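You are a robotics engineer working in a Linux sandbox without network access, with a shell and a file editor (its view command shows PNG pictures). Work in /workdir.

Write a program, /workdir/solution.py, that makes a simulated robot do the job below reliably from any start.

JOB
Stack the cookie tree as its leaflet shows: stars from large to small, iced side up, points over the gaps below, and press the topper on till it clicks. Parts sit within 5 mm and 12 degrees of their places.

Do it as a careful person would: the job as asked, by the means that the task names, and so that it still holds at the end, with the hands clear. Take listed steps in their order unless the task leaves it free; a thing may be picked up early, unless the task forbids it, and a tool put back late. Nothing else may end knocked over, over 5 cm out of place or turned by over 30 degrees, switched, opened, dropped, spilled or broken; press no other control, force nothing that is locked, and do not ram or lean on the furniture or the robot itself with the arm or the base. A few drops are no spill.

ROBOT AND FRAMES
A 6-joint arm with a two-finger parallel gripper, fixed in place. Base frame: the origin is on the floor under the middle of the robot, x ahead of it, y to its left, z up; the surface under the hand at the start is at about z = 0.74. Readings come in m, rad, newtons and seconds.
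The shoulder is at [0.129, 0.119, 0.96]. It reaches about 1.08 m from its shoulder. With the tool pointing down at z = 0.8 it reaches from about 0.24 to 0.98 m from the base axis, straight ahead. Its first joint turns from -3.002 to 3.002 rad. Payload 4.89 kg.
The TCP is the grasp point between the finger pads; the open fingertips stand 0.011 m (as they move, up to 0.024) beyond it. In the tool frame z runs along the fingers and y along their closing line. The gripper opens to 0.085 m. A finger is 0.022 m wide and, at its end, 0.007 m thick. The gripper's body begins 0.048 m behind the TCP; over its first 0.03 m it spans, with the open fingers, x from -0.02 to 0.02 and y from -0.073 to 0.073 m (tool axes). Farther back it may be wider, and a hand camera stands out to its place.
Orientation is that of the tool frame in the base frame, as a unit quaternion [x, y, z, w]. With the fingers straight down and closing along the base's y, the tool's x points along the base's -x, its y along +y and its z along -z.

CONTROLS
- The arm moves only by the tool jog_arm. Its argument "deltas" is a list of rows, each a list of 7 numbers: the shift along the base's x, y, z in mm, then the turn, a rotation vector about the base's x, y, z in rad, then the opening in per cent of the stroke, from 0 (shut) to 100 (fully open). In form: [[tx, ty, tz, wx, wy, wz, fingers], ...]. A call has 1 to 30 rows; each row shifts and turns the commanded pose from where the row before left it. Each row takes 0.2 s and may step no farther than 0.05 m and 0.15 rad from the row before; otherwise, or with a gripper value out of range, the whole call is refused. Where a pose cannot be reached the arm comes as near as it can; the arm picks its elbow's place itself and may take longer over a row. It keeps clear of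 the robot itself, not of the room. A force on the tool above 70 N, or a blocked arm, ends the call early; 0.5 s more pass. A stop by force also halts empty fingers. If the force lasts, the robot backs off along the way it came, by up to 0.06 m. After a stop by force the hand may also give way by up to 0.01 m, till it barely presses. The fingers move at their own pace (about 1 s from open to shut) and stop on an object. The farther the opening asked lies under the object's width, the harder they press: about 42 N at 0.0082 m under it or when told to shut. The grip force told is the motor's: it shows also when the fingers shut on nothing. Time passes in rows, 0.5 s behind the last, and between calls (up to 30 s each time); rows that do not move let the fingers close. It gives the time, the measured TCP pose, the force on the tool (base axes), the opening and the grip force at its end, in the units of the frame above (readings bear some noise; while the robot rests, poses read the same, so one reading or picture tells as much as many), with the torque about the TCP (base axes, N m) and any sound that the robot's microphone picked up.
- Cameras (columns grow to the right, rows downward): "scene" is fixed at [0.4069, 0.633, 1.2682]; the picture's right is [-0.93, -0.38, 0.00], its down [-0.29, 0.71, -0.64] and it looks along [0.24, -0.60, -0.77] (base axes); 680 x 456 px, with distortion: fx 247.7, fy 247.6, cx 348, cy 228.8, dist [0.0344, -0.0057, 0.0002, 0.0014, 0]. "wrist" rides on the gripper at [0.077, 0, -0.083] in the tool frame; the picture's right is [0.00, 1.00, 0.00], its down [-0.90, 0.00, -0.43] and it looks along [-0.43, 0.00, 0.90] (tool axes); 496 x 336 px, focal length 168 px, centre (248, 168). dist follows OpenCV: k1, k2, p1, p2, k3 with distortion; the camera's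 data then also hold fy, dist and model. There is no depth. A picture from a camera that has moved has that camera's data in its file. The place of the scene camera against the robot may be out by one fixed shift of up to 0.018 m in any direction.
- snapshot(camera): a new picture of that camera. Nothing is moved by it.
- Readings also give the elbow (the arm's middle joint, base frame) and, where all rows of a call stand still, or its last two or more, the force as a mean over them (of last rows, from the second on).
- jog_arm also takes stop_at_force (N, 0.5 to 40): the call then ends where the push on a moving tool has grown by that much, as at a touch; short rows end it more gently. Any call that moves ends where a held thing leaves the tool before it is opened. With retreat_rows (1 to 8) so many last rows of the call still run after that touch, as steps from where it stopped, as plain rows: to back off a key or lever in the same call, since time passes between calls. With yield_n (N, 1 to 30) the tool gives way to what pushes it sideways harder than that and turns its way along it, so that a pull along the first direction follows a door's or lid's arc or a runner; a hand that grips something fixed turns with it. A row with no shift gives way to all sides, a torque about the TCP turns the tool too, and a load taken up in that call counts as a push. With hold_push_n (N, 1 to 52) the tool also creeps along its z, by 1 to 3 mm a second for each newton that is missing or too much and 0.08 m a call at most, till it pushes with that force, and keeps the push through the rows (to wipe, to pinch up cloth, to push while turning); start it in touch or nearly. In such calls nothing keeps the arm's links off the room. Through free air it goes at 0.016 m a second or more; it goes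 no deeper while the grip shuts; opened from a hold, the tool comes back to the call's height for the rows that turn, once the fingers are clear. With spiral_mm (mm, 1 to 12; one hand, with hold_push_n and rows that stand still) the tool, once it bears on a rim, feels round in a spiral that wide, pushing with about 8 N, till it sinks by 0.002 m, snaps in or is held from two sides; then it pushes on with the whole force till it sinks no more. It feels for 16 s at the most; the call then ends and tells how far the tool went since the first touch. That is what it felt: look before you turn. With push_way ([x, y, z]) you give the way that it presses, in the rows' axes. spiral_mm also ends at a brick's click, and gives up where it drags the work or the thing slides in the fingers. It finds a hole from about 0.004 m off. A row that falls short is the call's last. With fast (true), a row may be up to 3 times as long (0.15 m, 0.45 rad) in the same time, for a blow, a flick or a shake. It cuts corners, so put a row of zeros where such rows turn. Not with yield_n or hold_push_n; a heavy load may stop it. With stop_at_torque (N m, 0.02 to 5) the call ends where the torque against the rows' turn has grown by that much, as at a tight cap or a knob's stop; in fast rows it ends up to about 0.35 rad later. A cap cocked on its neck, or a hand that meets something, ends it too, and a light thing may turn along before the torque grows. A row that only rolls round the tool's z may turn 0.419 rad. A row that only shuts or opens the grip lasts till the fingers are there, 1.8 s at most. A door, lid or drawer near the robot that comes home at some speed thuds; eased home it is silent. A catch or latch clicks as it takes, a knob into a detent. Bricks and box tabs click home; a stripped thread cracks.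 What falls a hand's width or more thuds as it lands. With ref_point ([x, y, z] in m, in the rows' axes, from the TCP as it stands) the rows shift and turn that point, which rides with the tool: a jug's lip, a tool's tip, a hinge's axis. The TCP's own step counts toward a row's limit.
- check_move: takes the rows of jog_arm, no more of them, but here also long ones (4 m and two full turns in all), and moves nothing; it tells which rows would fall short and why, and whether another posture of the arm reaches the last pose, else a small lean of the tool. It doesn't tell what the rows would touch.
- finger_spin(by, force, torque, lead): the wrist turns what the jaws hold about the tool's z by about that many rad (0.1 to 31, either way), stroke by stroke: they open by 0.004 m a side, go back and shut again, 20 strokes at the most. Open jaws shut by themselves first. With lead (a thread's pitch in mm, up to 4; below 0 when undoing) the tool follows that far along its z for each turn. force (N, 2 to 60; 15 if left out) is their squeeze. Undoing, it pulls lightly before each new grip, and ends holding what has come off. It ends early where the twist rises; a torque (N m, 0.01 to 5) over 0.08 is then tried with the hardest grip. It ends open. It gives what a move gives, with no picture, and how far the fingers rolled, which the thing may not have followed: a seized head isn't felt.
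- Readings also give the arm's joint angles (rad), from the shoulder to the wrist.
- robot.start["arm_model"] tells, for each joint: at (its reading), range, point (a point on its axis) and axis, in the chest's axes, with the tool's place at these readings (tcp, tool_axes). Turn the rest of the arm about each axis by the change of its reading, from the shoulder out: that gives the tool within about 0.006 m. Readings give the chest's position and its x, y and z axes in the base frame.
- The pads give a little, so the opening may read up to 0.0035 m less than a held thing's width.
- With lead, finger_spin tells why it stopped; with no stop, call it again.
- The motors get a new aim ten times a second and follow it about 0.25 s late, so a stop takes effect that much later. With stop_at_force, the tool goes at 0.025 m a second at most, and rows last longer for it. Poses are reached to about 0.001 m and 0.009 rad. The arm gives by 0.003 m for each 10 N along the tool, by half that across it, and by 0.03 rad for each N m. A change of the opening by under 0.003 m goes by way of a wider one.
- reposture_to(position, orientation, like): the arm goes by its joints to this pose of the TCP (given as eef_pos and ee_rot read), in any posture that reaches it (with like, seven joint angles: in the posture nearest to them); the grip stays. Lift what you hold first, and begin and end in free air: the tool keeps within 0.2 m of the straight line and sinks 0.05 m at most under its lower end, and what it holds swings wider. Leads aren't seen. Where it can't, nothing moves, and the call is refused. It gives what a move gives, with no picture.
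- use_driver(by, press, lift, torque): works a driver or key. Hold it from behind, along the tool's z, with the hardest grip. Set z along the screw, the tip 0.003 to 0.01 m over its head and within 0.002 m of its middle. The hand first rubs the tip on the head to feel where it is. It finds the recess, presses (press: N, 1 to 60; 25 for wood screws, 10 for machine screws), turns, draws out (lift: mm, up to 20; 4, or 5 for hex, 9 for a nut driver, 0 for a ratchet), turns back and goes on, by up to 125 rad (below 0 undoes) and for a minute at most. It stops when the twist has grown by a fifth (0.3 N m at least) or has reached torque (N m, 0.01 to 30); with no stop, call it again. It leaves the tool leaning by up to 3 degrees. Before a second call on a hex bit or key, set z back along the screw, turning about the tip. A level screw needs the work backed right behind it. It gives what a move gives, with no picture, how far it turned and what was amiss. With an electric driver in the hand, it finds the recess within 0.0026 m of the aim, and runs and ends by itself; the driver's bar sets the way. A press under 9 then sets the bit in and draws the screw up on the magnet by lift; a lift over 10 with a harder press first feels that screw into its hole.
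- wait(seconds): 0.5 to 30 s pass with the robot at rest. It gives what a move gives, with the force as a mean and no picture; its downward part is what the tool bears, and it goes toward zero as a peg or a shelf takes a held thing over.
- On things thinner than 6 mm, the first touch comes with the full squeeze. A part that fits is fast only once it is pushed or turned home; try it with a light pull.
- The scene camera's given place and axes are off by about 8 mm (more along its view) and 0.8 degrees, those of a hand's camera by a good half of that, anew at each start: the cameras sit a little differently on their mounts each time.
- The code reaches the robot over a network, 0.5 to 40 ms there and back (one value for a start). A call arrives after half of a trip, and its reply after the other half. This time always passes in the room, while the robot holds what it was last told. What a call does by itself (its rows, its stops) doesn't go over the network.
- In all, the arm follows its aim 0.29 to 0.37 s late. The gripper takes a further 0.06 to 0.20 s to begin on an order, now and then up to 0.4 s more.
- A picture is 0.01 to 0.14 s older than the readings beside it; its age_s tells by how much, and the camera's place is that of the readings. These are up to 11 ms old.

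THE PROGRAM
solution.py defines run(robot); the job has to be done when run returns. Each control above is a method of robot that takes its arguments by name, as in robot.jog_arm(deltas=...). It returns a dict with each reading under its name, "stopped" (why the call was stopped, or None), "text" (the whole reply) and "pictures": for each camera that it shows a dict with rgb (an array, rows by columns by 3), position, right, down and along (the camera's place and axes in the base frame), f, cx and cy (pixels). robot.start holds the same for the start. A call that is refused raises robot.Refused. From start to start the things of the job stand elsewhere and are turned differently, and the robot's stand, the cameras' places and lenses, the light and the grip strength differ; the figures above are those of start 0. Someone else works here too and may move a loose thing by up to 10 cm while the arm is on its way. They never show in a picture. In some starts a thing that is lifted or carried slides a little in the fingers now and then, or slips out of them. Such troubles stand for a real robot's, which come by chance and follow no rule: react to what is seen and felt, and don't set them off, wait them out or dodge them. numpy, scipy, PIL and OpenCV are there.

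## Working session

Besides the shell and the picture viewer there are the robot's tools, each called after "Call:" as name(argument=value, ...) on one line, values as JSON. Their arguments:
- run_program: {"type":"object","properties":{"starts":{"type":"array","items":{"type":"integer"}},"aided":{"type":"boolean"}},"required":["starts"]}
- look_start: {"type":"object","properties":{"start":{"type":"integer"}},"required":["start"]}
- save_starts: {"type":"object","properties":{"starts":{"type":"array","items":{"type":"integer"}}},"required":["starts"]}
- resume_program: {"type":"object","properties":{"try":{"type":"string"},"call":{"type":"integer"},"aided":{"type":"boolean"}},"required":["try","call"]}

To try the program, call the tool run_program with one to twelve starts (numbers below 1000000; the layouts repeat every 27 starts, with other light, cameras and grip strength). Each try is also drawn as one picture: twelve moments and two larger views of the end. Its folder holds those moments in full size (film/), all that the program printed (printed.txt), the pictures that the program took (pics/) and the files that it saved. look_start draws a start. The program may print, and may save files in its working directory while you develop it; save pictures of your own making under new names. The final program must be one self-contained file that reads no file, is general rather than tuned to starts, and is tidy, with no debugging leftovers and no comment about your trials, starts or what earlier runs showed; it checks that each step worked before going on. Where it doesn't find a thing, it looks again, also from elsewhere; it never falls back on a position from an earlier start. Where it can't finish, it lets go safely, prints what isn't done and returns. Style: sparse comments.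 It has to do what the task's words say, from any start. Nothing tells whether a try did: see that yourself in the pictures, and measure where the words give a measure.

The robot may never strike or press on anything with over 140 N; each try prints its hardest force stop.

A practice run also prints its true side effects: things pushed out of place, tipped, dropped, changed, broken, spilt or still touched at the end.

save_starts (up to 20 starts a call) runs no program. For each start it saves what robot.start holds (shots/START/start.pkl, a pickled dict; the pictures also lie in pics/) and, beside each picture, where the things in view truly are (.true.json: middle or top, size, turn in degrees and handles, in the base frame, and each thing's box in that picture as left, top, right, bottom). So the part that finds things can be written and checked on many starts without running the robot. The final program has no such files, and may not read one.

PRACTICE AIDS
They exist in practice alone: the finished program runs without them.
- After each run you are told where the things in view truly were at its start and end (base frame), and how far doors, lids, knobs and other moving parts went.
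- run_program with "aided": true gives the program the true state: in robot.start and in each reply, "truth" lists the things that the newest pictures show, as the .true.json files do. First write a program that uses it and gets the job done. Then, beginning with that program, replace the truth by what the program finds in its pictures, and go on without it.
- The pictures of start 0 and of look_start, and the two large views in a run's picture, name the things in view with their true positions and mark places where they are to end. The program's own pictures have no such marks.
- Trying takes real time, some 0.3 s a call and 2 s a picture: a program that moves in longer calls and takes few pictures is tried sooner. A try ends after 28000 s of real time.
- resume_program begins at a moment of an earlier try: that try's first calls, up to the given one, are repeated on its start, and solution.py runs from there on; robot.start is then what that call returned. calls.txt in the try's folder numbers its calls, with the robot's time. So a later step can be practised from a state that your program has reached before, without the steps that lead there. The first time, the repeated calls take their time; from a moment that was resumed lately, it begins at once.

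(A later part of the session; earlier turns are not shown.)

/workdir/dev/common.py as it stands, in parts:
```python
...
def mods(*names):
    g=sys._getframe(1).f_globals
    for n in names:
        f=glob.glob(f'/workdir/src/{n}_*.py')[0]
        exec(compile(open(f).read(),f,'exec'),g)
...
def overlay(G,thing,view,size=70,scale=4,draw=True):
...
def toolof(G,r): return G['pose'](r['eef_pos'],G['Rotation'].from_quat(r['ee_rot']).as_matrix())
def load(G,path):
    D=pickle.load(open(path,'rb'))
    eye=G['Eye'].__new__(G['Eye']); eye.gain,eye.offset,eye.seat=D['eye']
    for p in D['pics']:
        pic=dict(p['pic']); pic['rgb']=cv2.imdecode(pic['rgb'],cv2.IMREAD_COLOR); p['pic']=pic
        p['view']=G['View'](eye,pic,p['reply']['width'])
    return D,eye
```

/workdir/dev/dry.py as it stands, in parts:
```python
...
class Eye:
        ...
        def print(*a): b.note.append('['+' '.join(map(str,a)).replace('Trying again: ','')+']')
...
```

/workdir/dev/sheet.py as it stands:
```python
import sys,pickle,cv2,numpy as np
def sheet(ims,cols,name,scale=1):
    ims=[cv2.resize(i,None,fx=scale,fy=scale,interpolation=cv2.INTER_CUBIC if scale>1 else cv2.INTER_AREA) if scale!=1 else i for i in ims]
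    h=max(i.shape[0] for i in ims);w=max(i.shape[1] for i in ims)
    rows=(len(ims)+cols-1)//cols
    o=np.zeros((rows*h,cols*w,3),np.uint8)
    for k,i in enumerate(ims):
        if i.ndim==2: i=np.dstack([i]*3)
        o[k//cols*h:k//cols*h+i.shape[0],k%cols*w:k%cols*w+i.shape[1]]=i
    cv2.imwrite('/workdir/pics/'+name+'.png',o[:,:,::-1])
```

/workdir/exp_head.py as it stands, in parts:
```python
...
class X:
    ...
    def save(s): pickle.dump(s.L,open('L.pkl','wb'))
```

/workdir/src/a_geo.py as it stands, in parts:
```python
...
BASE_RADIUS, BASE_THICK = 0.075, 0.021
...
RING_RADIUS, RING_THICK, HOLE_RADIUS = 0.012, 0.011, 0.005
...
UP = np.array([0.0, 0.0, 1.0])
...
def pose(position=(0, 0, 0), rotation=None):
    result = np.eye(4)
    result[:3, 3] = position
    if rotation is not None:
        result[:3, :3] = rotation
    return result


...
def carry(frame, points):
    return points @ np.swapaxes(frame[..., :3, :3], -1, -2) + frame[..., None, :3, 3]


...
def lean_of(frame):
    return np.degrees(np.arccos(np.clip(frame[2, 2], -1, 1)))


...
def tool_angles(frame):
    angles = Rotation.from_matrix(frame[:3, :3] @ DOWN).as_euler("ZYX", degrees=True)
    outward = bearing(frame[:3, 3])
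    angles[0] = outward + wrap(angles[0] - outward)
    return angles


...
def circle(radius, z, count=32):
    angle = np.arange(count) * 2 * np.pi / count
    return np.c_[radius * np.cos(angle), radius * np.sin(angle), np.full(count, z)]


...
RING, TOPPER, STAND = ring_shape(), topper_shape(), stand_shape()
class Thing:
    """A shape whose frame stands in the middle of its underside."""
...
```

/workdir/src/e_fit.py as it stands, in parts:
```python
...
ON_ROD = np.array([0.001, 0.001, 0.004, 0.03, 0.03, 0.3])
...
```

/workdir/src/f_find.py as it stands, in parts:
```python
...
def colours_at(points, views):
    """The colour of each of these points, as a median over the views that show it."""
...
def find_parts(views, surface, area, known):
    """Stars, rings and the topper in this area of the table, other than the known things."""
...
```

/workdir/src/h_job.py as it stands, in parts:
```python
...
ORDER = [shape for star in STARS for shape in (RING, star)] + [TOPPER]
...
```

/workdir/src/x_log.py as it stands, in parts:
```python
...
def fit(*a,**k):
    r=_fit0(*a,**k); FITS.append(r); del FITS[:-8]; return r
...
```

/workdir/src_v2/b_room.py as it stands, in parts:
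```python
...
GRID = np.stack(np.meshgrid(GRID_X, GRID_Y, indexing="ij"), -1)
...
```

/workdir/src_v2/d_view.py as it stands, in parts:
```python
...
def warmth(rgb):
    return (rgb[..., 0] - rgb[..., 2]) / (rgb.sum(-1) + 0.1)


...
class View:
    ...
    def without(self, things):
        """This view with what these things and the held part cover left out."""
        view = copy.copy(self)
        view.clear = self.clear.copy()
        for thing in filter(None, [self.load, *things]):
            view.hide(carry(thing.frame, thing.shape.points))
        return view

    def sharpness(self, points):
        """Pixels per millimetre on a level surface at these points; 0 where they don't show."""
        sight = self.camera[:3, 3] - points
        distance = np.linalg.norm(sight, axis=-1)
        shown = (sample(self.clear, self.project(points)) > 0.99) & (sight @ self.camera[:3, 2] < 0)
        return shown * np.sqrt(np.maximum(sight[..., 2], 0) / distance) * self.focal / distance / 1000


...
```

```bash
cd /workdir; head -24 runs/019_start4/log.txt | cut -c1-200; echo; tail -32 runs/019_start9/log.txt | cut -c1-200; echo; tail -22 runs/019_start16/log.txt | cut -c1-200
```

```text
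[24 40s] survey 17 84s(0.737,0.399,0.7483 l1) 94s(0.858,0.065,0.7497 l0) 114s(0.883,0.565,0.7484 l0) 104s(0.885,-0.158,0.7489 l0) 74s(0.724,-0.140,0.7496 l0) 64s(0.565,0.146,0.7405 l2) 54s(0.872,0.365
[24 40s] ADD 0 ring
[30 64s]   take r(0.537,0.262,0.7402 l1)
[34 72s]   fetched True style 34 24 1 ang [ 27. -35.  -0.] w 0.0219 off [ 0.6  0.  -1. ]
[36 76s]   stand 1 q0.59 [-0.5 -0.2]
[36 76s]   load q0.56 up 1.0 hinge 0.0 yaw -0.0
   [42] ['stopped in row 3: touch'] F[0.6, -0.1, 0.3] w0.0219 z0.7896
   [43] ['stopped in row 2: touch'] F[0.5, -0.4, 0.5] w0.0219 z0.7896
[43 95s]   let go at r(0.699,0.189,0.7636 l0) F [0.5, -0.4, 0.5] ang [ 15. -34.   0.]
[46 98s]   inspect False 1 r(0.700,0.189,0.7631 l0) q0.77 dyaw -0.7 dz 2.1
[51 106s]   inspect False 2 r(0.701,0.189,0.7623 l0) q0.75 dyaw -0.8 dz 1.3
[57 117s]   stand 2 q0.57 [0.3 0.7]
[57 117s]   inspect False 2 r(0.701,0.190,0.7625 l0) q0.75 dyaw 2.0 dz 1.5
[71 141s] survey 16 84s(0.737,0.399,0.7491 l1) 94s(0.858,0.065,0.7486 l0) 114s(0.884,0.565,0.7492 l1) 104s(0.886,-0.158,0.7485 l1) 74s(0.725,-0.141,0.7490 l0) 64s(0.566,0.146,0.7408 l0) 54s(0.873,0.36
[71 141s] ADD 0 ring
[77 158s]   take r(0.590,0.239,0.7400 l1)
[84 168s]   fetched True style 34 24 1 ang [ 18. -35.  -0.] w 0.0234 off [ 0.3  0.  -0. ]
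[86 172s]   stand 1 q0.59 [-1.2 -0.8]
[88 176s]   stand 2 q0.62 [-0.8 -0.7]
[90 180s]   load q0.66 up 0.3 hinge 0.0 yaw -0.0
   [98] ['stopped in row 6: touch'] F[-1.6, 0.3, 1.0] w0.0224 z0.8007
   [99] ['stopped in row 2: touch'] F[0.7, 0.4, 1.2] w0.0224 z0.8007
[99 199s]   let go at r(0.700,0.189,0.7734 l0) F [0.7, 0.4, 1.2] ang [ 15. -34.   0.]
[102 202s]   inspect False 1 r(0.700,0.189,0.7626 l0) q0.52 dyaw -4.1 dz 1.6

   [291] ['stopped in row 2: touch'] F[-0.6, 0.5, 0.5] w0.0231 z0.8929
[291 542s]   let go at r(0.649,0.091,0.8647 l0) F [-0.6, 0.5, 0.5] ang [ 15. -27.   0.]
[294 544s]   inspect True 1 r(0.650,0.090,0.8525 l0) q0.48 dyaw 2.4 dz -0.5
[294 544s] ADD 9 74 mm star
[300 556s]   take 74s(0.421,0.087,0.7406 l0)
[308 566s]   fetched True style 34 74 1 ang [-31. -34.  -0.] w 0.0733 off [ 0.4  0.  -1.1]
   [309] ['heard: thud', 'stopped in row 11: the held thing left the tool'] F[-0.9, -0.5, 0.2] w0.0674 z0.9367
Trying again: stopped in row 11: the held thing left the tool.
[317 581s]   stand 2 q0.57 [0.8 0.6]
[317 581s]   inspect False 2 74s(0.650,0.090,0.8636 l1) q0.12 dyaw 20.5 dz -0.4
[331 602s] survey 7 74s(0.468,0.108,0.7407 l0) 64s(0.534,0.265,0.7449 l8) 54s(0.685,0.459,0.7473 l16) 44s(0.546,-0.339,0.7402 l2) r(0.779,-0.280,0.7441 l22) r(0.714,-0.280,0.7459 l31) topper(0.805,0.1
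[331 602s] ADD 9 74 mm star
[336 616s]   take 74s(0.469,0.108,0.7405 l0)
[340 622s]   fetched True style 34 74 1 ang [ 32. -34.  -0.] w 0.0737 off [-0.1  0.   0.1]
[342 627s]   stand 1 q0.62 [-0.6  0. ]
[344 630s]   stand 2 q0.61 [-0.4  0. ]
[346 634s]   load q0.50 up -0.6 hinge -1.8 yaw -0.1
[352 643s]   load q0.47 up 0.1 hinge 0.2 yaw -0.1
   [353] ['stopped in row 15: touch'] F[-0.5, -0.5, 0.3] w0.0737 z0.8964
   [354] ['stopped in row 2: touch'] F[0.5, -0.1, 0.2] w0.0737 z0.8962
[354 648s]   let go at 74s(0.650,0.090,0.8753 l0) F [0.5, -0.1, 0.2] ang [ -0. -36.   0.]
[357 651s]   inspect False 1 74s(0.650,0.090,0.8645 l0) q0.14 dyaw -29.4 dz 0.5
[361 657s]   inspect False 2 74s(0.650,0.090,0.8646 l0) q0.18 dyaw 23.0 dz 0.6
[367 668s]   stand 2 q0.44 [ 1.2 -0.5]
[367 668s]   inspect False 2 74s(0.650,0.090,0.8631 l0) q0.18 dyaw -20.0 dz -0.9
[381 689s] survey 6 64s(0.534,0.264,0.7451 l8) 54s(0.686,0.459,0.7470 l16) 44s(0.546,-0.339,0.7407 l2) r(0.778,-0.279,0.7459 l26) r(0.714,-0.279,0.7459 l33) topper(0.805,0.100,0.7408 l1) seat [-2.6  3
[381 689s] ADD 9 74 mm star
[395 713s] survey 6 64s(0.534,0.264,0.7449 l8) 54s(0.686,0.459,0.7465 l16) 44s(0.546,-0.339,0.7405 l2) r(0.714,-0.280,0.7459 l30) r(0.778,-0.279,0.7451 l25) topper(0.805,0.099,0.7406 l1) seat [-2.6  3
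[409 738s] survey 6 64s(0.534,0.265,0.7451 l9) 54s(0.685,0.459,0.7469 l17) 44s(0.546,-0.337,0.7403 l5) r(0.778,-0.279,0.7450 l24) r(0.714,-0.280,0.7462 l28) topper(0.805,0.099,0.7408 l3) seat [-2.6  3
[423 761s] survey 6 64s(0.534,0.265,0.7451 l9) 54s(0.685,0.459,0.7467 l17) 44s(0.546,-0.338,0.7396 l5) r(0.715,-0.280,0.7457 l31) r(0.778,-0.279,0.7459 l26) topper(0.805,0.100,0.7418 l1) seat [-2.6  3
Not done: no 74 mm star was found within reach. Not on the tree: 74 mm star, ring, 64 mm star, ring, 54 mm star, ring, 44 mm star, topper.
[424 768s] END 9 cpu 59

[195 386s]   inspect False 1 r(0.557,0.082,0.8075 l0) q0.42 dyaw 1.0 dz 0.5
[200 395s]   inspect True 2 r(0.557,0.082,0.8077 l1) q0.49 dyaw -2.0 dz 0.7
[200 395s] ADD 5 94 mm star
[207 409s]   take 94s(0.730,-0.085,0.7486 l0)
[213 418s]   fetched True style 20 51 1 ang [ -7. -20.   0.] w 0.0508 off [ 0.6  0.  -0.2]
[215 422s]   stand 1 q0.71 [ 1.2 -0.4]
[215 422s]   load q0.52 up 0.5 hinge -1.7 yaw 0.2
[219 430s]   load q0.51 up -0.0 hinge -0.2 yaw 0.1
   [221] ['stopped in row 4: touch'] F[1.3, 0.9, 0.8] w0.0508 z0.8478
   [222] ['stopped in row 3: touch'] F[1.2, -1.2, 0.7] w0.0508 z0.8477
[222 438s]   let go at 94s(0.557,0.082,0.8233 l0) F [1.2, -1.2, 0.7] ang [ -0. -22.  -0.]
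[225 441s]   inspect False 1 94s(0.557,0.082,0.8188 l1) q0.19 dyaw -29.7 dz 0.8
[230 448s]   inspect False 2 94s(0.556,0.083,0.8183 l1) q0.17 dyaw -19.3 dz 0.3
[236 459s]   stand 2 q0.57 [1.4 0.1]
[236 459s]   inspect False 2 94s(0.557,0.083,0.8185 l2) q0.18 dyaw -19.0 dz 0.5
[250 482s] survey 11 74s(0.402,-0.086,0.7404 l1) 84s(0.758,0.283,0.7485 l1) 64s(0.409,0.350,0.7405 l0) 54s(0.675,0.520,0.7402 l2) 44s(0.442,-0.183,0.7399 l7) r(0.513,0.268,0.7483 l1) r(0.397,0.074,0.7
[250 482s] ADD 5 94 mm star
[264 508s] survey 11 84s(0.757,0.283,0.7486 l1) 74s(0.402,-0.086,0.7405 l2) 64s(0.409,0.350,0.7406 l1) 54s(0.674,0.520,0.7403 l2) 44s(0.443,-0.185,0.7403 l1) r(0.513,0.268,0.7485 l2) r(0.397,0.073,0.7
[278 533s] survey 12 74s(0.402,-0.086,0.7400 l1) 84s(0.757,0.283,0.7488 l1) 64s(0.409,0.350,0.7407 l2) 54s(0.673,0.520,0.7399 l6) 44s(0.441,-0.185,0.7397 l4) r(0.513,0.268,0.7482 l1) r(0.397,0.073,0.7
[292 557s] survey 10 84s(0.757,0.283,0.7488 l1) 74s(0.402,-0.086,0.7405 l1) 54s(0.674,0.521,0.7395 l2) 64s(0.408,0.350,0.7405 l3) 44s(0.443,-0.184,0.7399 l4) r(0.513,0.268,0.7485 l1) r(0.397,0.074,0.7
Not done: no 94 mm star was found within reach. Not on the tree: 94 mm star, ring, 84 mm star, ring, 74 mm star, ring, 64 mm star, ring, 54 mm star, ring, 44 mm star, topper.
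[293 564s] END 5 cpu 47
```

```bash
cd /workdir && grep -v "  stand 1\|  take\|let go" runs/019_start23/log.txt | cut -c1-170
```

```text
Trying again: the stand was moved.
[48 82s] survey 17 84s(0.509,0.279,0.7409 l1) 94s(0.711,-0.171,0.7451 l6) 104s(0.847,-0.111,0.7480 l0) 114s(0.859,0.628,0.7468 l8) 74s(0.469,0.017,0.7405 l3) 64s(0.808,0.
[48 82s] ADD 0 ring
[62 113s]   fetched True style 34 24 1 ang [ -3. -34.   0.] w 0.0241 off [-0.2  0.   0.4]
[66 121s]   stand 2 q0.62 [-0.4 -0. ]
[68 124s]   load q0.54 up -0.3 hinge 0.0 yaw -0.0
[77 145s]   inspect True 1 r(0.645,0.229,0.7622 l0) q0.82 dyaw 1.2 dz 1.2
[77 145s] ADD 1 114 mm star
[92 168s]   fetched True style 20 61 1 ang [ 34. -16.  -7.] w 0.0608 off [0.6 0.  0.6]
[94 173s]   load q0.50 up 0.5 hinge -1.4 yaw 0.0
[100 182s]   load q0.51 up 0.1 hinge -0.4 yaw -0.0
[106 194s]   inspect True 1 114s(0.645,0.229,0.7742 l0) q0.68 dyaw -0.3 dz 2.2
[106 194s] ADD 2 ring
[119 214s]   fetched True style 34 24 1 ang [ 47. -34.  -1.] w 0.0146 off [0.1 0.  0.2]
   [120] ['stopped in row 1: the held thing left the tool'] F[0.2, -0.2, 0.4] w0.0146 z0.8114
Trying again: stopped in row 1: the held thing left the tool.
[128 229s]   stand 2 q0.53 [0.4 0.4]
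[128 229s]   inspect False 2 r(0.646,0.229,0.7841 l1) q0.18 dyaw 0.3 dz 0.1
[142 252s] survey 15 84s(0.509,0.279,0.7408 l1) 94s(0.711,-0.171,0.7447 l6) 104s(0.847,-0.111,0.7485 l0) 74s(0.469,0.017,0.7407 l2) 64s(0.808,0.487,0.7490 l0) 44s(0.884,0
[142 252s] ADD 2 ring
[156 278s]   fetched True style 34 24 1 ang [ 12. -34.  -0.] w 0.0221 off [0.2 0.  1.3]
[160 286s]   stand 2 q0.71 [-0.7 -0.5]
[162 290s]   load q0.68 up 0.3 hinge -0.0 yaw 0.0
   [170] ['stopped in row 3: touch'] F[-0.4, 0.3, 0.6] w0.0221 z0.8136
[174 312s]   inspect True 1 r(0.646,0.229,0.7849 l0) q0.69 dyaw -0.7 dz 0.9
[174 312s] ADD 3 104 mm star
[188 334s]   fetched True style 20 56 1 ang [  4. -20.   0.] w 0.0561 off [0.6 0.  0.5]
[190 338s]   load q0.54 up 0.2 hinge -1.1 yaw -0.4
[194 346s]   load q0.51 up -0.3 hinge -0.2 yaw 0.3
[199 356s]   inspect True 1 104s(0.645,0.229,0.7966 l1) q0.59 dyaw 0.2 dz 1.6
[199 356s] ADD 4 ring
[210 379s]   fetched True style 34 24 1 ang [ 51. -34.  -0.] w 0.0220 off [-0.4  0.  -0.2]
[212 384s]   load q0.53 up -0.6 hinge 0.0 yaw 0.0
[223 404s]   inspect True 1 r(0.645,0.229,0.8075 l1) q0.66 dyaw -0.4 dz 0.5
[223 404s] ADD 5 94 mm star
[236 425s]   fetched True style 20 51 1 ang [-25. -17.   6.] w 0.0508 off [-1.1  0.  -0.2]
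[238 430s]   load q0.52 up 0.0 hinge -1.4 yaw -0.0
[243 438s]   load q0.54 up -0.3 hinge 0.2 yaw 0.0
[248 448s]   inspect True 1 94s(0.646,0.229,0.8193 l0) q0.56 dyaw 0.2 dz 1.3
[248 448s] ADD 6 ring
[261 474s]   fetched True style 34 24 1 ang [ 24. -35.   1.] w 0.0232 off [0.2 0.  0.8]
[263 478s]   load q0.62 up 0.0 hinge 0.0 yaw -0.0
[271 495s]   inspect True 1 r(0.645,0.228,0.8303 l0) q0.71 dyaw 2.0 dz 0.3
[271 495s] ADD 7 84 mm star
[283 513s]   fetched True style 20 75 1 ang [ 33. -20.  -1.] w 0.0751 off [-0.4  0.   1.5]
[285 517s]   load q0.48 up -0.2 hinge -1.1 yaw 0.4
[292 527s]   load q0.51 up 0.0 hinge -0.0 yaw 0.4
[297 536s]   inspect True 1 84s(0.646,0.228,0.8421 l0) q0.51 dyaw -0.1 dz 1.1
[297 536s] ADD 8 ring
[308 556s]   fetched True style 27 24 1 ang [ 33. -28.  -1.] w 0.0241 off [-0.6  0.  -0.4]
[310 560s]   load q0.63 up -0.1 hinge -0.0 yaw 0.0
[319 577s]   inspect True 1 r(0.645,0.229,0.8533 l1) q0.70 dyaw 1.0 dz 0.3
[319 577s] ADD 9 74 mm star
[330 596s]   fetched True style 20 41 1 ang [  4. -20.   0.] w 0.0407 off [0.9 0.  0.1]
[332 600s]   load q0.50 up 0.9 hinge -2.3 yaw -0.2
[336 608s]   load q0.52 up 0.4 hinge 0.1 yaw 0.1
[341 615s]   inspect True 1 74s(0.646,0.229,0.8652 l0) q0.57 dyaw 0.6 dz 1.2
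[341 615s] ADD 10 ring
[355 640s]   fetched True style 27 24 1 ang [ 98. -28.   0.] w 0.0223 off [-0.1  0.  -0.5]
[357 646s]   load q0.63 up -0.5 hinge -0.0 yaw 0.0
[365 660s]   inspect True 1 r(0.646,0.228,0.8763 l0) q0.69 dyaw 0.4 dz 0.3
[365 660s] ADD 11 64 mm star
[380 684s]   fetched True style 20 36 1 ang [  6. -20.   0.] w 0.0361 off [0.2 0.  0. ]
   [381] ['stopped in row 14: the held thing left the tool'] F[0.4, 0.2, 0.2] w0.0271 z1.0161
Trying again: stopped in row 14: the held thing left the tool.
[389 699s]   stand 2 q0.62 [0.4 0.5]
[389 699s]   inspect False 2 64s(0.646,0.229,0.8861 l0) q0.15 dyaw -20.0 dz -0.9
[403 723s] survey 6 64s(0.732,0.340,0.7451 l9) 44s(0.884,0.235,0.7405 l1) 54s(0.665,0.594,0.7487 l1) r(0.813,0.202,0.7403 l2) r(0.671,0.135,0.7456 l28) topper(0.832,0.174
[403 723s] ADD 11 64 mm star
[416 748s]   fetched True style 20 58 1 ang [-96.  -9.  -1.] w 0.0575 off [-0.4  0.   0.2]
[420 758s]   stand 2 q0.64 [ 0.3 -0.3]
[422 760s]   load q0.48 up 0.6 hinge 0.8 yaw -0.5
[426 768s]   load q0.49 up -0.1 hinge -0.6 yaw -0.6
[431 775s]   inspect True 1 64s(0.647,0.229,0.8875 l1) q0.53 dyaw 0.1 dz 0.5
[431 775s] ADD 12 ring
[446 798s]   fetched True style 20 24 1 ang [ 68. -21.  -0.] w 0.0230 off [-0.6  0.   0.1]
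[448 802s]   load q0.77 up -0.3 hinge -0.0 yaw 0.0
[459 819s]   inspect True 1 r(0.646,0.229,0.8986 l0) q0.70 dyaw 1.2 dz -0.4
[459 819s] ADD 13 54 mm star
[474 842s]   fetched True style 20 49 1 ang [ 46. -20.  -0.] w 0.0487 off [-0.4  0.   0.8]
[476 846s]   load q0.40 up 0.1 hinge -4.6 yaw -2.1
[481 854s]   load q0.43 up -0.1 hinge 2.1 yaw -2.5
[486 860s]   inspect True 1 54s(0.647,0.228,0.9095 l0) q0.62 dyaw -5.3 dz -0.5
[486 860s]   TURN 5.3
   [494] ['stopped in row 2: touch'] F[-0.3, -0.6, 0.2] w0.0538 z0.9359
   [495] ['stopped in row 1: touch'] F[-0.9, -0.5, 0.1] w0.0538 z0.9359
[498 879s]   inspect True 1 54s(0.647,0.230,0.9101 l1) q0.54 dyaw 0.4 dz 0.1
[498 879s] ADD 14 ring
Trying again: the ring is not where it was.
[503 888s] ADD 14 ring
[518 916s] survey 3 44s(0.884,0.235,0.7403 l1) r(0.671,0.134,0.7462 l27) topper(0.828,0.135,0.7523 l88) seat [-3.  -3.8 -3.3  0.5  1.8 -3.5]
Trying again: the ring is not where it was.
[522 929s] ADD 14 ring
[537 957s] survey 3 44s(0.884,0.235,0.7404 l1) r(0.671,0.134,0.7463 l29) topper(0.827,0.137,0.7529 l93) seat [-3.  -3.8 -3.3  0.5  1.8 -3.5]
Trying again: the ring is not where it was.
[541 969s] ADD 14 ring
[556 998s] survey 3 44s(0.884,0.236,0.7404 l1) r(0.671,0.135,0.7461 l27) topper(0.825,0.138,0.7541 l93) seat [-3.  -3.8 -3.3  0.5  1.8 -3.5]
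[572 1036s]   fetched True style 43 24 1 ang [102. -14.   7.] w 0.0224 off [ 0.2  0.  -0.1]
[577 1048s]   stand 2 q0.68 [-1.  -0.1]
[579 1052s]   load q0.43 up -0.3 hinge -0.0 yaw 0.0
[587 1066s]   inspect True 1 r(0.646,0.228,0.9219 l0) q0.52 dyaw -2.3 dz -0.1
[587 1066s] ADD 15 44 mm star
[601 1089s]   fetched True style 0 44 1 ang [36. -0. -1.] w 0.0439 off [-0.6  0.   0.9]
[603 1093s]   load q0.61 up -7.2 hinge -1.2 yaw -0.1
   [607] ['stopped in row 14: touch'] F[1.6, 0.0, -0.7] w0.0439 z0.9862
[609 1103s]   load q0.60 up -0.8 hinge 0.0 yaw 0.1
[614 1108s]   inspect True 1 44s(0.645,0.228,0.9337 l1) q0.60 dyaw -1.3 dz 0.7
[614 1108s] ADD 16 topper
[630 1133s]   fetched False style 52 20 1 ang [88. 29.  3.] w 0.0223 off [0.2 0.  0.7]
[637 1149s]   aside topper(0.638,0.048,0.7480 l0)
[637 1149s] ADD 16 topper
[648 1167s]   fetched True style 0 9 19 ang [20.  1. -0.] w 0.0101 off [0.2 0.  0. ]
[652 1177s]   stand 2 q0.67 [0.5 0.5]
[654 1181s]   load q0.65 up -4.6 hinge 0.0 yaw 0.0
   [660] ['stopped in row 8: touch'] F[-0.9, -0.4, 0.2] w0.0101 z1.0096
   [661] ['stopped in row 5: touch'] F[-0.1, -1.9, 1.0] w0.0101 z1.0085
   [662] ['heard: snap', 'stopped in row 13: touch'] F[-0.8, -1.8, -0.3] w0.0101 z0.9989
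   [663] ['stopped in row 4: touch'] F[0.2, -0.9, -0.4] w0.0101 z0.9989
[666 1196s]   inspect True 1 topper(0.646,0.229,0.9476 l1) q0.50 dyaw -0.7 dz 2.6
[667 1199s] END 17 cpu 65
```

```bash
cd /workdir && grep -h "inspect False" runs/019_start{9,16}/log.txt | cut -c1-100; grep -h "inspect" runs/019_start4/log.txt | cut -c1-100 | head -12; cat > dev/t24.py <<'EOF'
from common import *
mods('a','b','c','d','e','f','g','h'); G=globals()
ims=[]
for a in sys.argv[1:]:
    run,ns=a.split(':'); D,eye=load(G,'runs/'+run+'/D.pkl')
    for p in D['pics']:
        if p['n'] in map(int,ns.split(',')):
            v=p['view']; h=BASE_THICK+sum(s.height for s in ORDER[:p['level']])
            t,q=fit(Thing(RING,pose(p['stand'][:3,3]+h*UP)),[v],ON_ROD)
            top=colours_at(carry(t.frame,circle(.0085,RING_THICK,12)),[v]); ground=colours_at(t.middle+circle(.021,-.006,12),[v]); hole=colours_at(carry(t.frame,circle(.0015,.009,4)),[v])
            print(p['n'],'q%.2f'%q,'top',top.mean(1).round(2),'warm',warmth(top).round(2),'ground %.2f hole %.2f'%(np.median(ground.min(1)),hole.mean()))
            ims.append(overlay(G,t,v,70,4))
sheet(ims,4,'s6')
EOF
python3 dev/t24.py 019_start4:46,102 019_start23:77,174,587
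```

```text
[245 452s]   inspect False 1 r(0.650,0.090,0.8533 l0) q0.70 dyaw -1.1 dz 0.3
[250 461s]   inspect False 2 r(0.649,0.090,0.8537 l0) q0.71 dyaw 4.2 dz 0.7
[256 471s]   inspect False 2 r(0.649,0.090,0.8536 l0) q0.70 dyaw 0.5 dz 0.6
[317 581s]   inspect False 2 74s(0.650,0.090,0.8636 l1) q0.12 dyaw 20.5 dz -0.4
[357 651s]   inspect False 1 74s(0.650,0.090,0.8645 l0) q0.14 dyaw -29.4 dz 0.5
[361 657s]   inspect False 2 74s(0.650,0.090,0.8646 l0) q0.18 dyaw 23.0 dz 0.6
[367 668s]   inspect False 2 74s(0.650,0.090,0.8631 l0) q0.18 dyaw -20.0 dz -0.9
[144 288s]   inspect False 1 r(0.557,0.082,0.8079 l0) q0.65 dyaw -0.2 dz 0.9
[149 297s]   inspect False 2 r(0.557,0.082,0.8078 l1) q0.70 dyaw 4.1 dz 0.8
[155 308s]   inspect False 2 r(0.557,0.082,0.8082 l1) q0.72 dyaw 6.3 dz 1.2
[195 386s]   inspect False 1 r(0.557,0.082,0.8075 l0) q0.42 dyaw 1.0 dz 0.5
[225 441s]   inspect False 1 94s(0.557,0.082,0.8188 l1) q0.19 dyaw -29.7 dz 0.8
[230 448s]   inspect False 2 94s(0.556,0.083,0.8183 l1) q0.17 dyaw -19.3 dz 0.3
[236 459s]   inspect False 2 94s(0.557,0.083,0.8185 l2) q0.18 dyaw -19.0 dz 0.5
[46 98s]   inspect False 1 r(0.700,0.189,0.7631 l0) q0.77 dyaw -0.7 dz 2.1
[51 106s]   inspect False 2 r(0.701,0.189,0.7623 l0) q0.75 dyaw -0.8 dz 1.3
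[57 117s]   inspect False 2 r(0.701,0.190,0.7625 l0) q0.75 dyaw 2.0 dz 1.5
[102 202s]   inspect False 1 r(0.700,0.189,0.7626 l0) q0.52 dyaw -4.1 dz 1.6
[107 211s]   inspect False 2 r(0.701,0.189,0.7621 l0) q0.54 dyaw -7.6 dz 1.1
[113 221s]   inspect False 2 r(0.701,0.189,0.7623 l0) q0.54 dyaw -7.5 dz 1.3
[156 303s]   inspect False 1 r(0.700,0.189,0.7638 l0) q0.45 dyaw 2.3 dz 2.8
[161 312s]   inspect False 2 r(0.701,0.189,0.7622 l1) q0.42 dyaw -4.4 dz 1.2
[167 322s]   inspect False 2 r(0.701,0.190,0.7624 l0) q0.43 dyaw -1.3 dz 1.4
[206 402s]   inspect False 1 r(0.700,0.189,0.7633 l1) q0.47 dyaw -2.4 dz 2.3
[211 411s]   inspect False 2 r(0.701,0.189,0.7623 l0) q0.42 dyaw -2.2 dz 1.3
[217 421s]   inspect False 2 r(0.701,0.189,0.7624 l1) q0.46 dyaw -2.4 dz 1.4
46 q0.77 top [0.29 0.27 0.54 0.49 0.48 0.5  0.45 0.46 0.5  0.54 0.51 0.47] warm [0.14 0.15 0.01 0.01 0.02 0.01 0.02 0.02 0.01 0.01 0.01 0.01] ground 0.20 hole 0.19
102 q0.52 top [0.5  0.5  0.52 0.39 0.38 0.33 0.38 0.41 0.42 0.45 0.45 0.54] warm [0.02 0.01 0.01 0.01 0.01 0.01 0.   0.   0.   0.   0.   0.01] ground 0.20 hole 0.41
77 q0.82 top [0.34 0.29 0.56 0.57 0.6  0.63 0.64 0.66 0.65 0.58 0.55 0.59] warm [ 0.15  0.14 -0.    0.    0.    0.   -0.    0.    0.    0.01  0.01  0.  ] ground 0.25 hole 0.22
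174 q0.68 top [0.33 0.29 0.56 0.6  0.63 0.64 0.57 0.6  0.62 0.59 0.56 0.58] warm [ 0.14  0.16  0.01  0.    0.   -0.    0.01  0.    0.    0.    0.01  0.01] ground 0.22 hole 0.21
587 q0.52 top [0.35 0.33 0.6  0.58 0.6  0.6  0.63 0.64 0.65 0.64 0.64 0.62] warm [0.16 0.17 0.   0.01 0.   0.   0.   0.   0.   0.01 0.   0.  ] ground 0.36 hole 0.27
```

```bash
cd /workdir && cat dev/t13.py; cat > dev/t25.py <<'EOF'
from common import *
mods('a','b','c','d','e','f','g','h'); G=globals()
D,eye=load(G,'runs/019_start23/D.pkl'); ims=[]
for p in D['pics']:
    t=[t for t in (p['truth'] or []) if t['name']=='sugar topper']
    if t and (p['n']<50 or 385<p['n']<520): print(p['n'],t[0]['centre'],t[0].get('tilt'),t[0]['yaw'],end=' | ')
print()
for p in D['pics']:
    if p['n'] in (500,501,502,503,520,521,522,563,565,567):
        v=p['view']; r=[t for t in p['truth'] if t['name']=='fondant ring' and t['centre'][2]<.76]
        print(p['n'],p['stage'],r and (r[0]['centre'],r[0].get('tilt')),tool_angles(toolof(G,p['reply'])).round())
        ims.append(overlay(G,Thing(RING,pose((.671,.135,.745))),v,100,3,False))
sheet(ims,4,'s6')
EOF
python3 dev/t25.py
```

```text
from common import *
mods('a','b','d','e','f'); G=globals()
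ims=[];R=[]
_real=is_real
def is_real(thing,match,views):
    r=_real(thing,match,views)
    sh=thing.shape
    if sh is RING: 
        rim=colours_at(thing,circle(.0085,.011,12),views); info=(np.median(rim.mean(1)) if len(rim) else 0,0)
    else:
        inner=np.vstack([0.55*p+0.45*p.mean(0) for p,_ in sh.pieces]); rgb=colours_at(thing,inner[inner[:,2]>.006],views); info=(np.mean(warmth(rgb)>.07),np.median(hue(rgb)))
    R.append((s,sh.kind,r,match,*info))
    if (not r and match>.3 and sh is not RING): print('   no',sh.kind,int(sh.radius*2000),thing.middle.round(3),'l%.0f q%.2f'%(lean_of(thing.frame),match),'%.2f %.2f'%info)
    return r
out={}
for s in map(int,sys.argv[1:]):
    D,eye=load(G,f'surveys/{s}.pkl'); F=D['first']; st=Thing(STAND,F['stand'])
    V=[p['view'].without([st]) for p in D['pics'][1:]]
    t=time.process_time()
    leaf=find_leaflet(V,st); t1=time.process_time()
    ahead,aside=(GRID-F['stand'][:2,3]).transpose(2,0,1)
    area=(leaf<=TABLE)&(GRID[...,0]>.26)&(ahead<.42)&(np.abs(aside)<.62)
    off=np.linalg.norm(GRID-F['stand'][:2,3],axis=2)>.02
    P=find_parts(V,F['surface'],area&off,[]); m=leaf>TABLE
    print(s,len(P),'rings',sum(p.shape is RING for p in P),'stars',len({p.shape for p in P if p.shape in STARS}),'top',['%.0f'%lean_of(p.frame) for p in P if p.shape is TOPPER],'leaf %.3f %.3f'%(ahead[m].min(),aside[m].mean()),'cpu %.1f %.1f'%(t1-t,time.process_time()-t1))
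    pickle.dump(dict(leaflet=leaf,area=area,parts=[(p.shape.kind,p.shape.radius,p.frame) for p in P]),open(f'surveys/new{s}.pkl','wb'))
for k in('star','ring','topper'):
    a=np.array([r[3:] for r in R if r[1]==k and r[2]]); print(k,a.min(0),a.max(0))

501 ['add', 'fetch'] ([0.672, 0.137, 0.75], 28) [ 73. -15.   0.]
503 ['add', 'fetch'] ([0.672, 0.137, 0.75], 28) [101. -16.   8.]
520 ['add', 'fetch'] ([0.672, 0.137, 0.75], 28) [ 58. -30.   0.]
522 ['add', 'fetch'] ([0.672, 0.137, 0.75], 28) [106. -17.  11.]
563 ['add', 'fetch'] ([0.672, 0.137, 0.75], 28) [100. -15.   5.]
```

View /workdir/pics/s6.png

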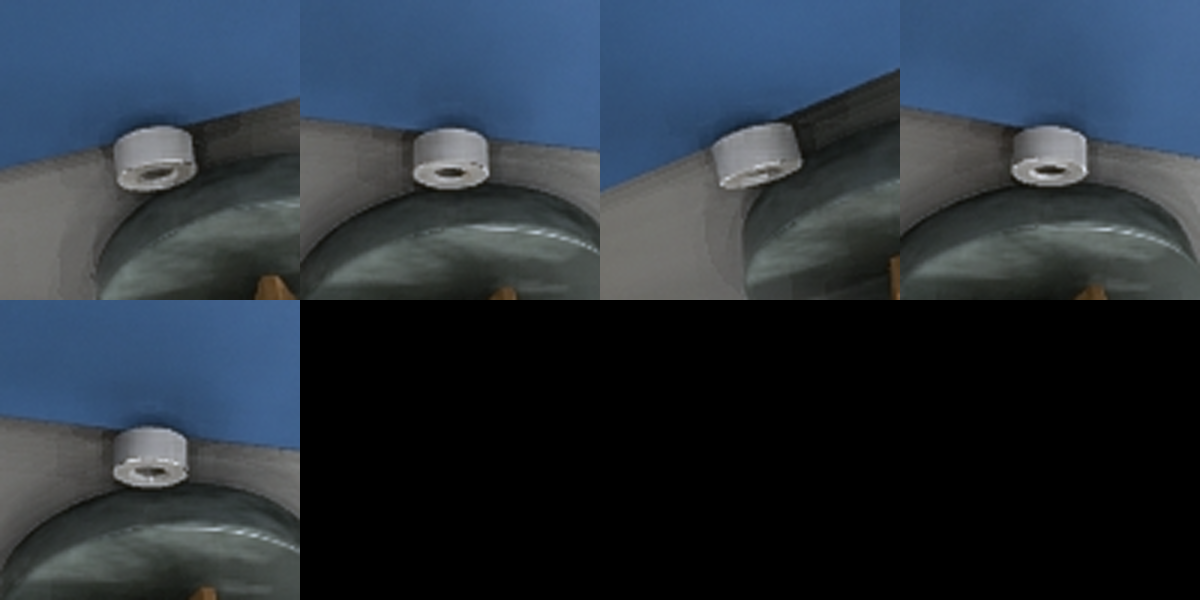

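```bash
cd /workdir && cat > dev/t26.py <<'EOF'
from common import *
mods('a','b','d','e','f'); G=globals()
R=[]
_real=is_real
def is_real(thing,match,views):
    if thing.shape is RING and views and lean_of(thing.frame)<60:
        ground=colours_at(thing.middle+circle(.021,-.006,12),views).min(1); top=colours_at(carry(thing.frame,circle(.0085,RING_THICK,12)),views); hole=colours_at(carry(thing.frame,circle(.0015,.009,4)),views)
        if min(len(top),len(hole),len(ground))>2:
            ok=min(np.linalg.norm(thing.middle-m) for m in TRUE)<.006
            t=np.percentile(top.mean(1),30)
            R.append((s,ok,len(views),match,t,t/np.median(ground),t/hole.mean(),np.percentile(abs(warmth(top)),70),*thing.middle))
    return _real(thing,match,views)
for s in map(int,sys.argv[2:]):
    D,eye=load(G,f'surveys/{s}.pkl'); F=D['first']; st=Thing(STAND,F['stand']); N=pickle.load(open(f'surveys/new{s}.pkl','rb'))
    TRUE=[Thing(RING,f).middle for k,r,f in N['parts'] if k=='ring']
    V=[p['view'].without([st]) for p in D['pics'][1:]]
    off=np.linalg.norm(GRID-F['stand'][:2,3],axis=2)>.02
    P=find_parts(V,F['surface'],N['area']&off,[])
np.save(sys.argv[1],np.array(R))
EOF
sed -i 's/white = (np.abs(band_mean(warmth(rgb), 0.006, 0.011)) < 0.08) \& (rim > 0.35)/white = (np.abs(band_mean(warmth(rgb), 0.006, 0.011)) < 0.08) \& (rim > 0.3)/' src/f_find.py
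export OMP_NUM_THREADS=1; python3 dev/t26.py /tmp/r1.npy 0 1 2 3 4 6 7 8 9 10 11 12 & python3 dev/t26.py /tmp/r2.npy 15 16 17 18 19 20 21 22 23 24 25 26; wait
python3 - <<'EOF'
import numpy as np
np.set_printoptions(precision=2,suppress=True,linewidth=150)
R=np.vstack([np.load('/tmp/r1.npy'),np.load('/tmp/r2.npy')]); T=R[R[:,1]==1]; F=R[R[:,1]==0]
print(len(T),len(F)); print('cols views match top /ground /hole warm'); print(np.percentile(T[:,2:8],[0,3,50,97,100],axis=0))
print(F[F[:,3]>.36][:,[0,2,3,4,5,6,7,8,9]])
EOF
```

```text
192 189
cols views match top /ground /hole warm
[[3.   0.52 0.62 1.13 0.94 0.  ]
 [3.73 0.63 0.68 1.3  1.68 0.  ]
 [4.   0.81 0.8  2.04 3.54 0.01]
 [4.   0.88 0.95 3.4  5.18 0.02]
 [4.   0.91 0.96 3.45 5.72 0.02]]
[[ 0.    1.    0.45  0.29  0.67  1.98  0.01  0.32  0.35]
 [ 0.    4.    0.42  0.4   0.66  1.7   0.14  0.65 -0.25]
 [ 1.    4.    0.38  0.27  0.95  1.37  0.12  0.78 -0.08]
 [ 2.    1.    0.45  0.32  0.53  1.33  0.    0.28  0.3 ]
 [ 2.    4.    0.38  0.35  0.74  1.28  0.01  0.52 -0.15]
 [ 4.    4.    0.45  0.37  0.85  2.5   0.15  0.71 -0.26]
 [ 4.    1.    0.4   0.39  0.78  0.89  0.02  0.31  0.27]
 [ 4.    4.    0.47  0.35  0.8   2.53  0.16  0.68 -0.25]
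 [ 4.    1.    0.51  0.56  1.05  1.08  0.01  0.33  0.23]
 [ 4.    1.    0.43  0.19  0.38  2.91  0.01  0.33  0.3 ]
 [ 7.    3.    0.45  0.29  0.64  1.63  0.13  0.59 -0.2 ]
 [ 7.    4.    0.45  0.39  0.81  1.63  0.07  0.49 -0.25]
 [ 7.    3.    0.5   0.42  1.17  1.29  0.04  0.82  0.11]
 [ 7.    4.    0.49  0.35  0.86  0.99  0.04  0.83  0.3 ]
 [ 7.    4.    0.37  0.6   1.5   1.01  0.    0.84  0.07]
 [ 8.    3.    0.42  0.33  0.58  1.54  0.15  0.49 -0.45]
 [ 9.    4.    0.45  0.42  0.96  2.85  0.11  0.54 -0.32]
 [ 9.    1.    0.43  0.25  0.6   1.14  0.    0.32  0.68]
 [ 9.    4.    0.41  0.41  0.76  1.72  0.11  0.55 -0.4 ]
 [ 9.    4.    0.38  0.44  0.9   1.92  0.12  0.53 -0.33]
 [10.    4.    0.44  0.27  0.6   1.06  0.02  0.63 -0.43]
 [10.    4.    0.36  0.28  0.64  1.4   0.16  0.51 -0.02]
 [10.    4.    0.48  0.43  1.38  1.01  0.01  0.82 -0.01]
 [10.    2.    0.58  0.29  0.55  1.44  0.03  0.67 -0.43]
 [11.    1.    0.41  0.07  0.11  0.47  0.05  0.28  0.2 ]
 [11.    4.    0.46  0.39  0.73  1.68  0.14  0.54 -0.4 ]
 [12.    1.    0.36  0.42  0.78  0.84  0.02  0.36  0.23]
 [15.    4.    0.44  0.28  0.69  1.38  0.12  0.73  0.2 ]
 [15.    4.    0.38  0.34  0.85  1.22  0.13  0.73  0.18]
 [15.    4.    0.44  0.41  0.72  1.65  0.15  0.5  -0.35]
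 [15.    4.    0.44  0.33  0.9   1.35  0.1   0.75  0.2 ]
 [16.    4.    0.43  0.51  0.85  2.42  0.11  0.42 -0.18]
 [16.    3.    0.49  0.25  0.54  1.01  0.03  0.63 -0.53]
 [16.    4.    0.47  0.32  0.61  1.18  0.13  0.5  -0.4 ]
 [16.    4.    0.42  0.26  0.7   1.23  0.14  0.53  0.19]
 [16.    2.    0.58  0.26  0.54  1.29  0.03  0.67 -0.53]
 [16.    4.    0.43  0.24  0.72  1.12  0.17  0.66  0.5 ]
 [16.    2.    0.4   0.31  0.63  1.14  0.02  0.69 -0.53]
 [18.    4.    0.4   0.4   0.72  1.42  0.12  0.5  -0.45]
 [19.    4.    0.39  0.34  1.42  1.32  0.2   0.69 -0.04]
 [19.    1.    0.62  0.17  0.36  2.16  0.02  0.36  0.3 ]
 [19.    4.    0.46  0.34  0.97  0.94  0.01  0.95  0.43]
 [20.    3.    0.4   0.29  0.72  0.98  0.02  0.63 -0.43]
 [20.    4.    0.37  0.37  0.83  1.53  0.1   0.4   0.29]
 [20.    4.    0.39  0.35  0.76  1.4   0.15  0.5  -0.3 ]
 [22.    4.    0.38  0.27  0.64  1.05  0.13  0.61 -0.12]
 [22.    4.    0.42  0.4   0.74  1.76  0.14  0.59 -0.45]
 [22.    4.    0.39  0.4   0.93  0.98  0.01  0.88  0.49]
 [23.    3.    0.46  0.28  0.75  1.02  0.02  0.78 -0.38]
 [24.    4.    0.36  0.28  1.31  1.36  0.1   0.73 -0.03]
 [25.    4.    0.39  0.44  1.4   1.13  0.14  0.82 -0.1 ]
 [25.    4.    0.4   0.35  1.08  1.77  0.15  0.8  -0.07]
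 [26.    1.    0.37  0.43  0.86  0.92  0.02  0.37  0.25]]
```

```bash
cd /workdir && grep -n "survey" runs/019_start23/log.txt | grep -o "^[0-9]*:\[[0-9]* \|topper([^)]*)" | tr '\n' ' '; sed -n '/^\[431/,/^\[448/p' runs/019_start23/log.txt | cut -c1-150; cat > dev/t25.py <<'EOF'
from common import *
mods('a','b','c','d','e','f','g','h'); G=globals()
D,eye=load(G,'runs/019_start23/D.pkl'); ims=[]
c=np.array([.83,.165,.752])
for p in D['pics']:
    v=p['view']
    if (p['n']<50 or 330<p['n']<520) and v.sharpness(c[None])[0]>(.42 if p['n']<50 else .3):
        im=overlay(G,Thing(RING,pose(c)),v,int(150*v.sharpness(c[None])[0]/.6),1,False); im=cv2.resize(im,(200,200)); cv2.putText(im,str(p['n']),(3,15),0,.5,(255,255,0),1); ims.append(im)
sheet(ims[:24],6,'s6')
EOF
python3 dev/t25.py
```

```text
2:[48  topper(0.827,0.136,0.7525 l89) 26:[142  topper(0.826,0.138,0.7544 l95) 103:[403  topper(0.832,0.174,0.7518 l91) 137:[518  topper(0.828,0.135,0.7523 l88) 140:[537  topper(0.827,0.137,0.7529 l93) 143:[556  topper(0.825,0.138,0.7541 l93) [431 775s]   inspect True 1 64s(0.647,0.229,0.8875 l1) q0.53 dyaw 0.1 dz 0.5
[431 775s] ADD 12 ring
[438 787s]   take r(0.813,0.203,0.7401 l1)
[446 798s]   fetched True style 20 24 1 ang [ 68. -21.  -0.] w 0.0230 off [-0.6  0.   0.1]
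[448 802s]   stand 1 q0.69 [0.5 0.1]
```

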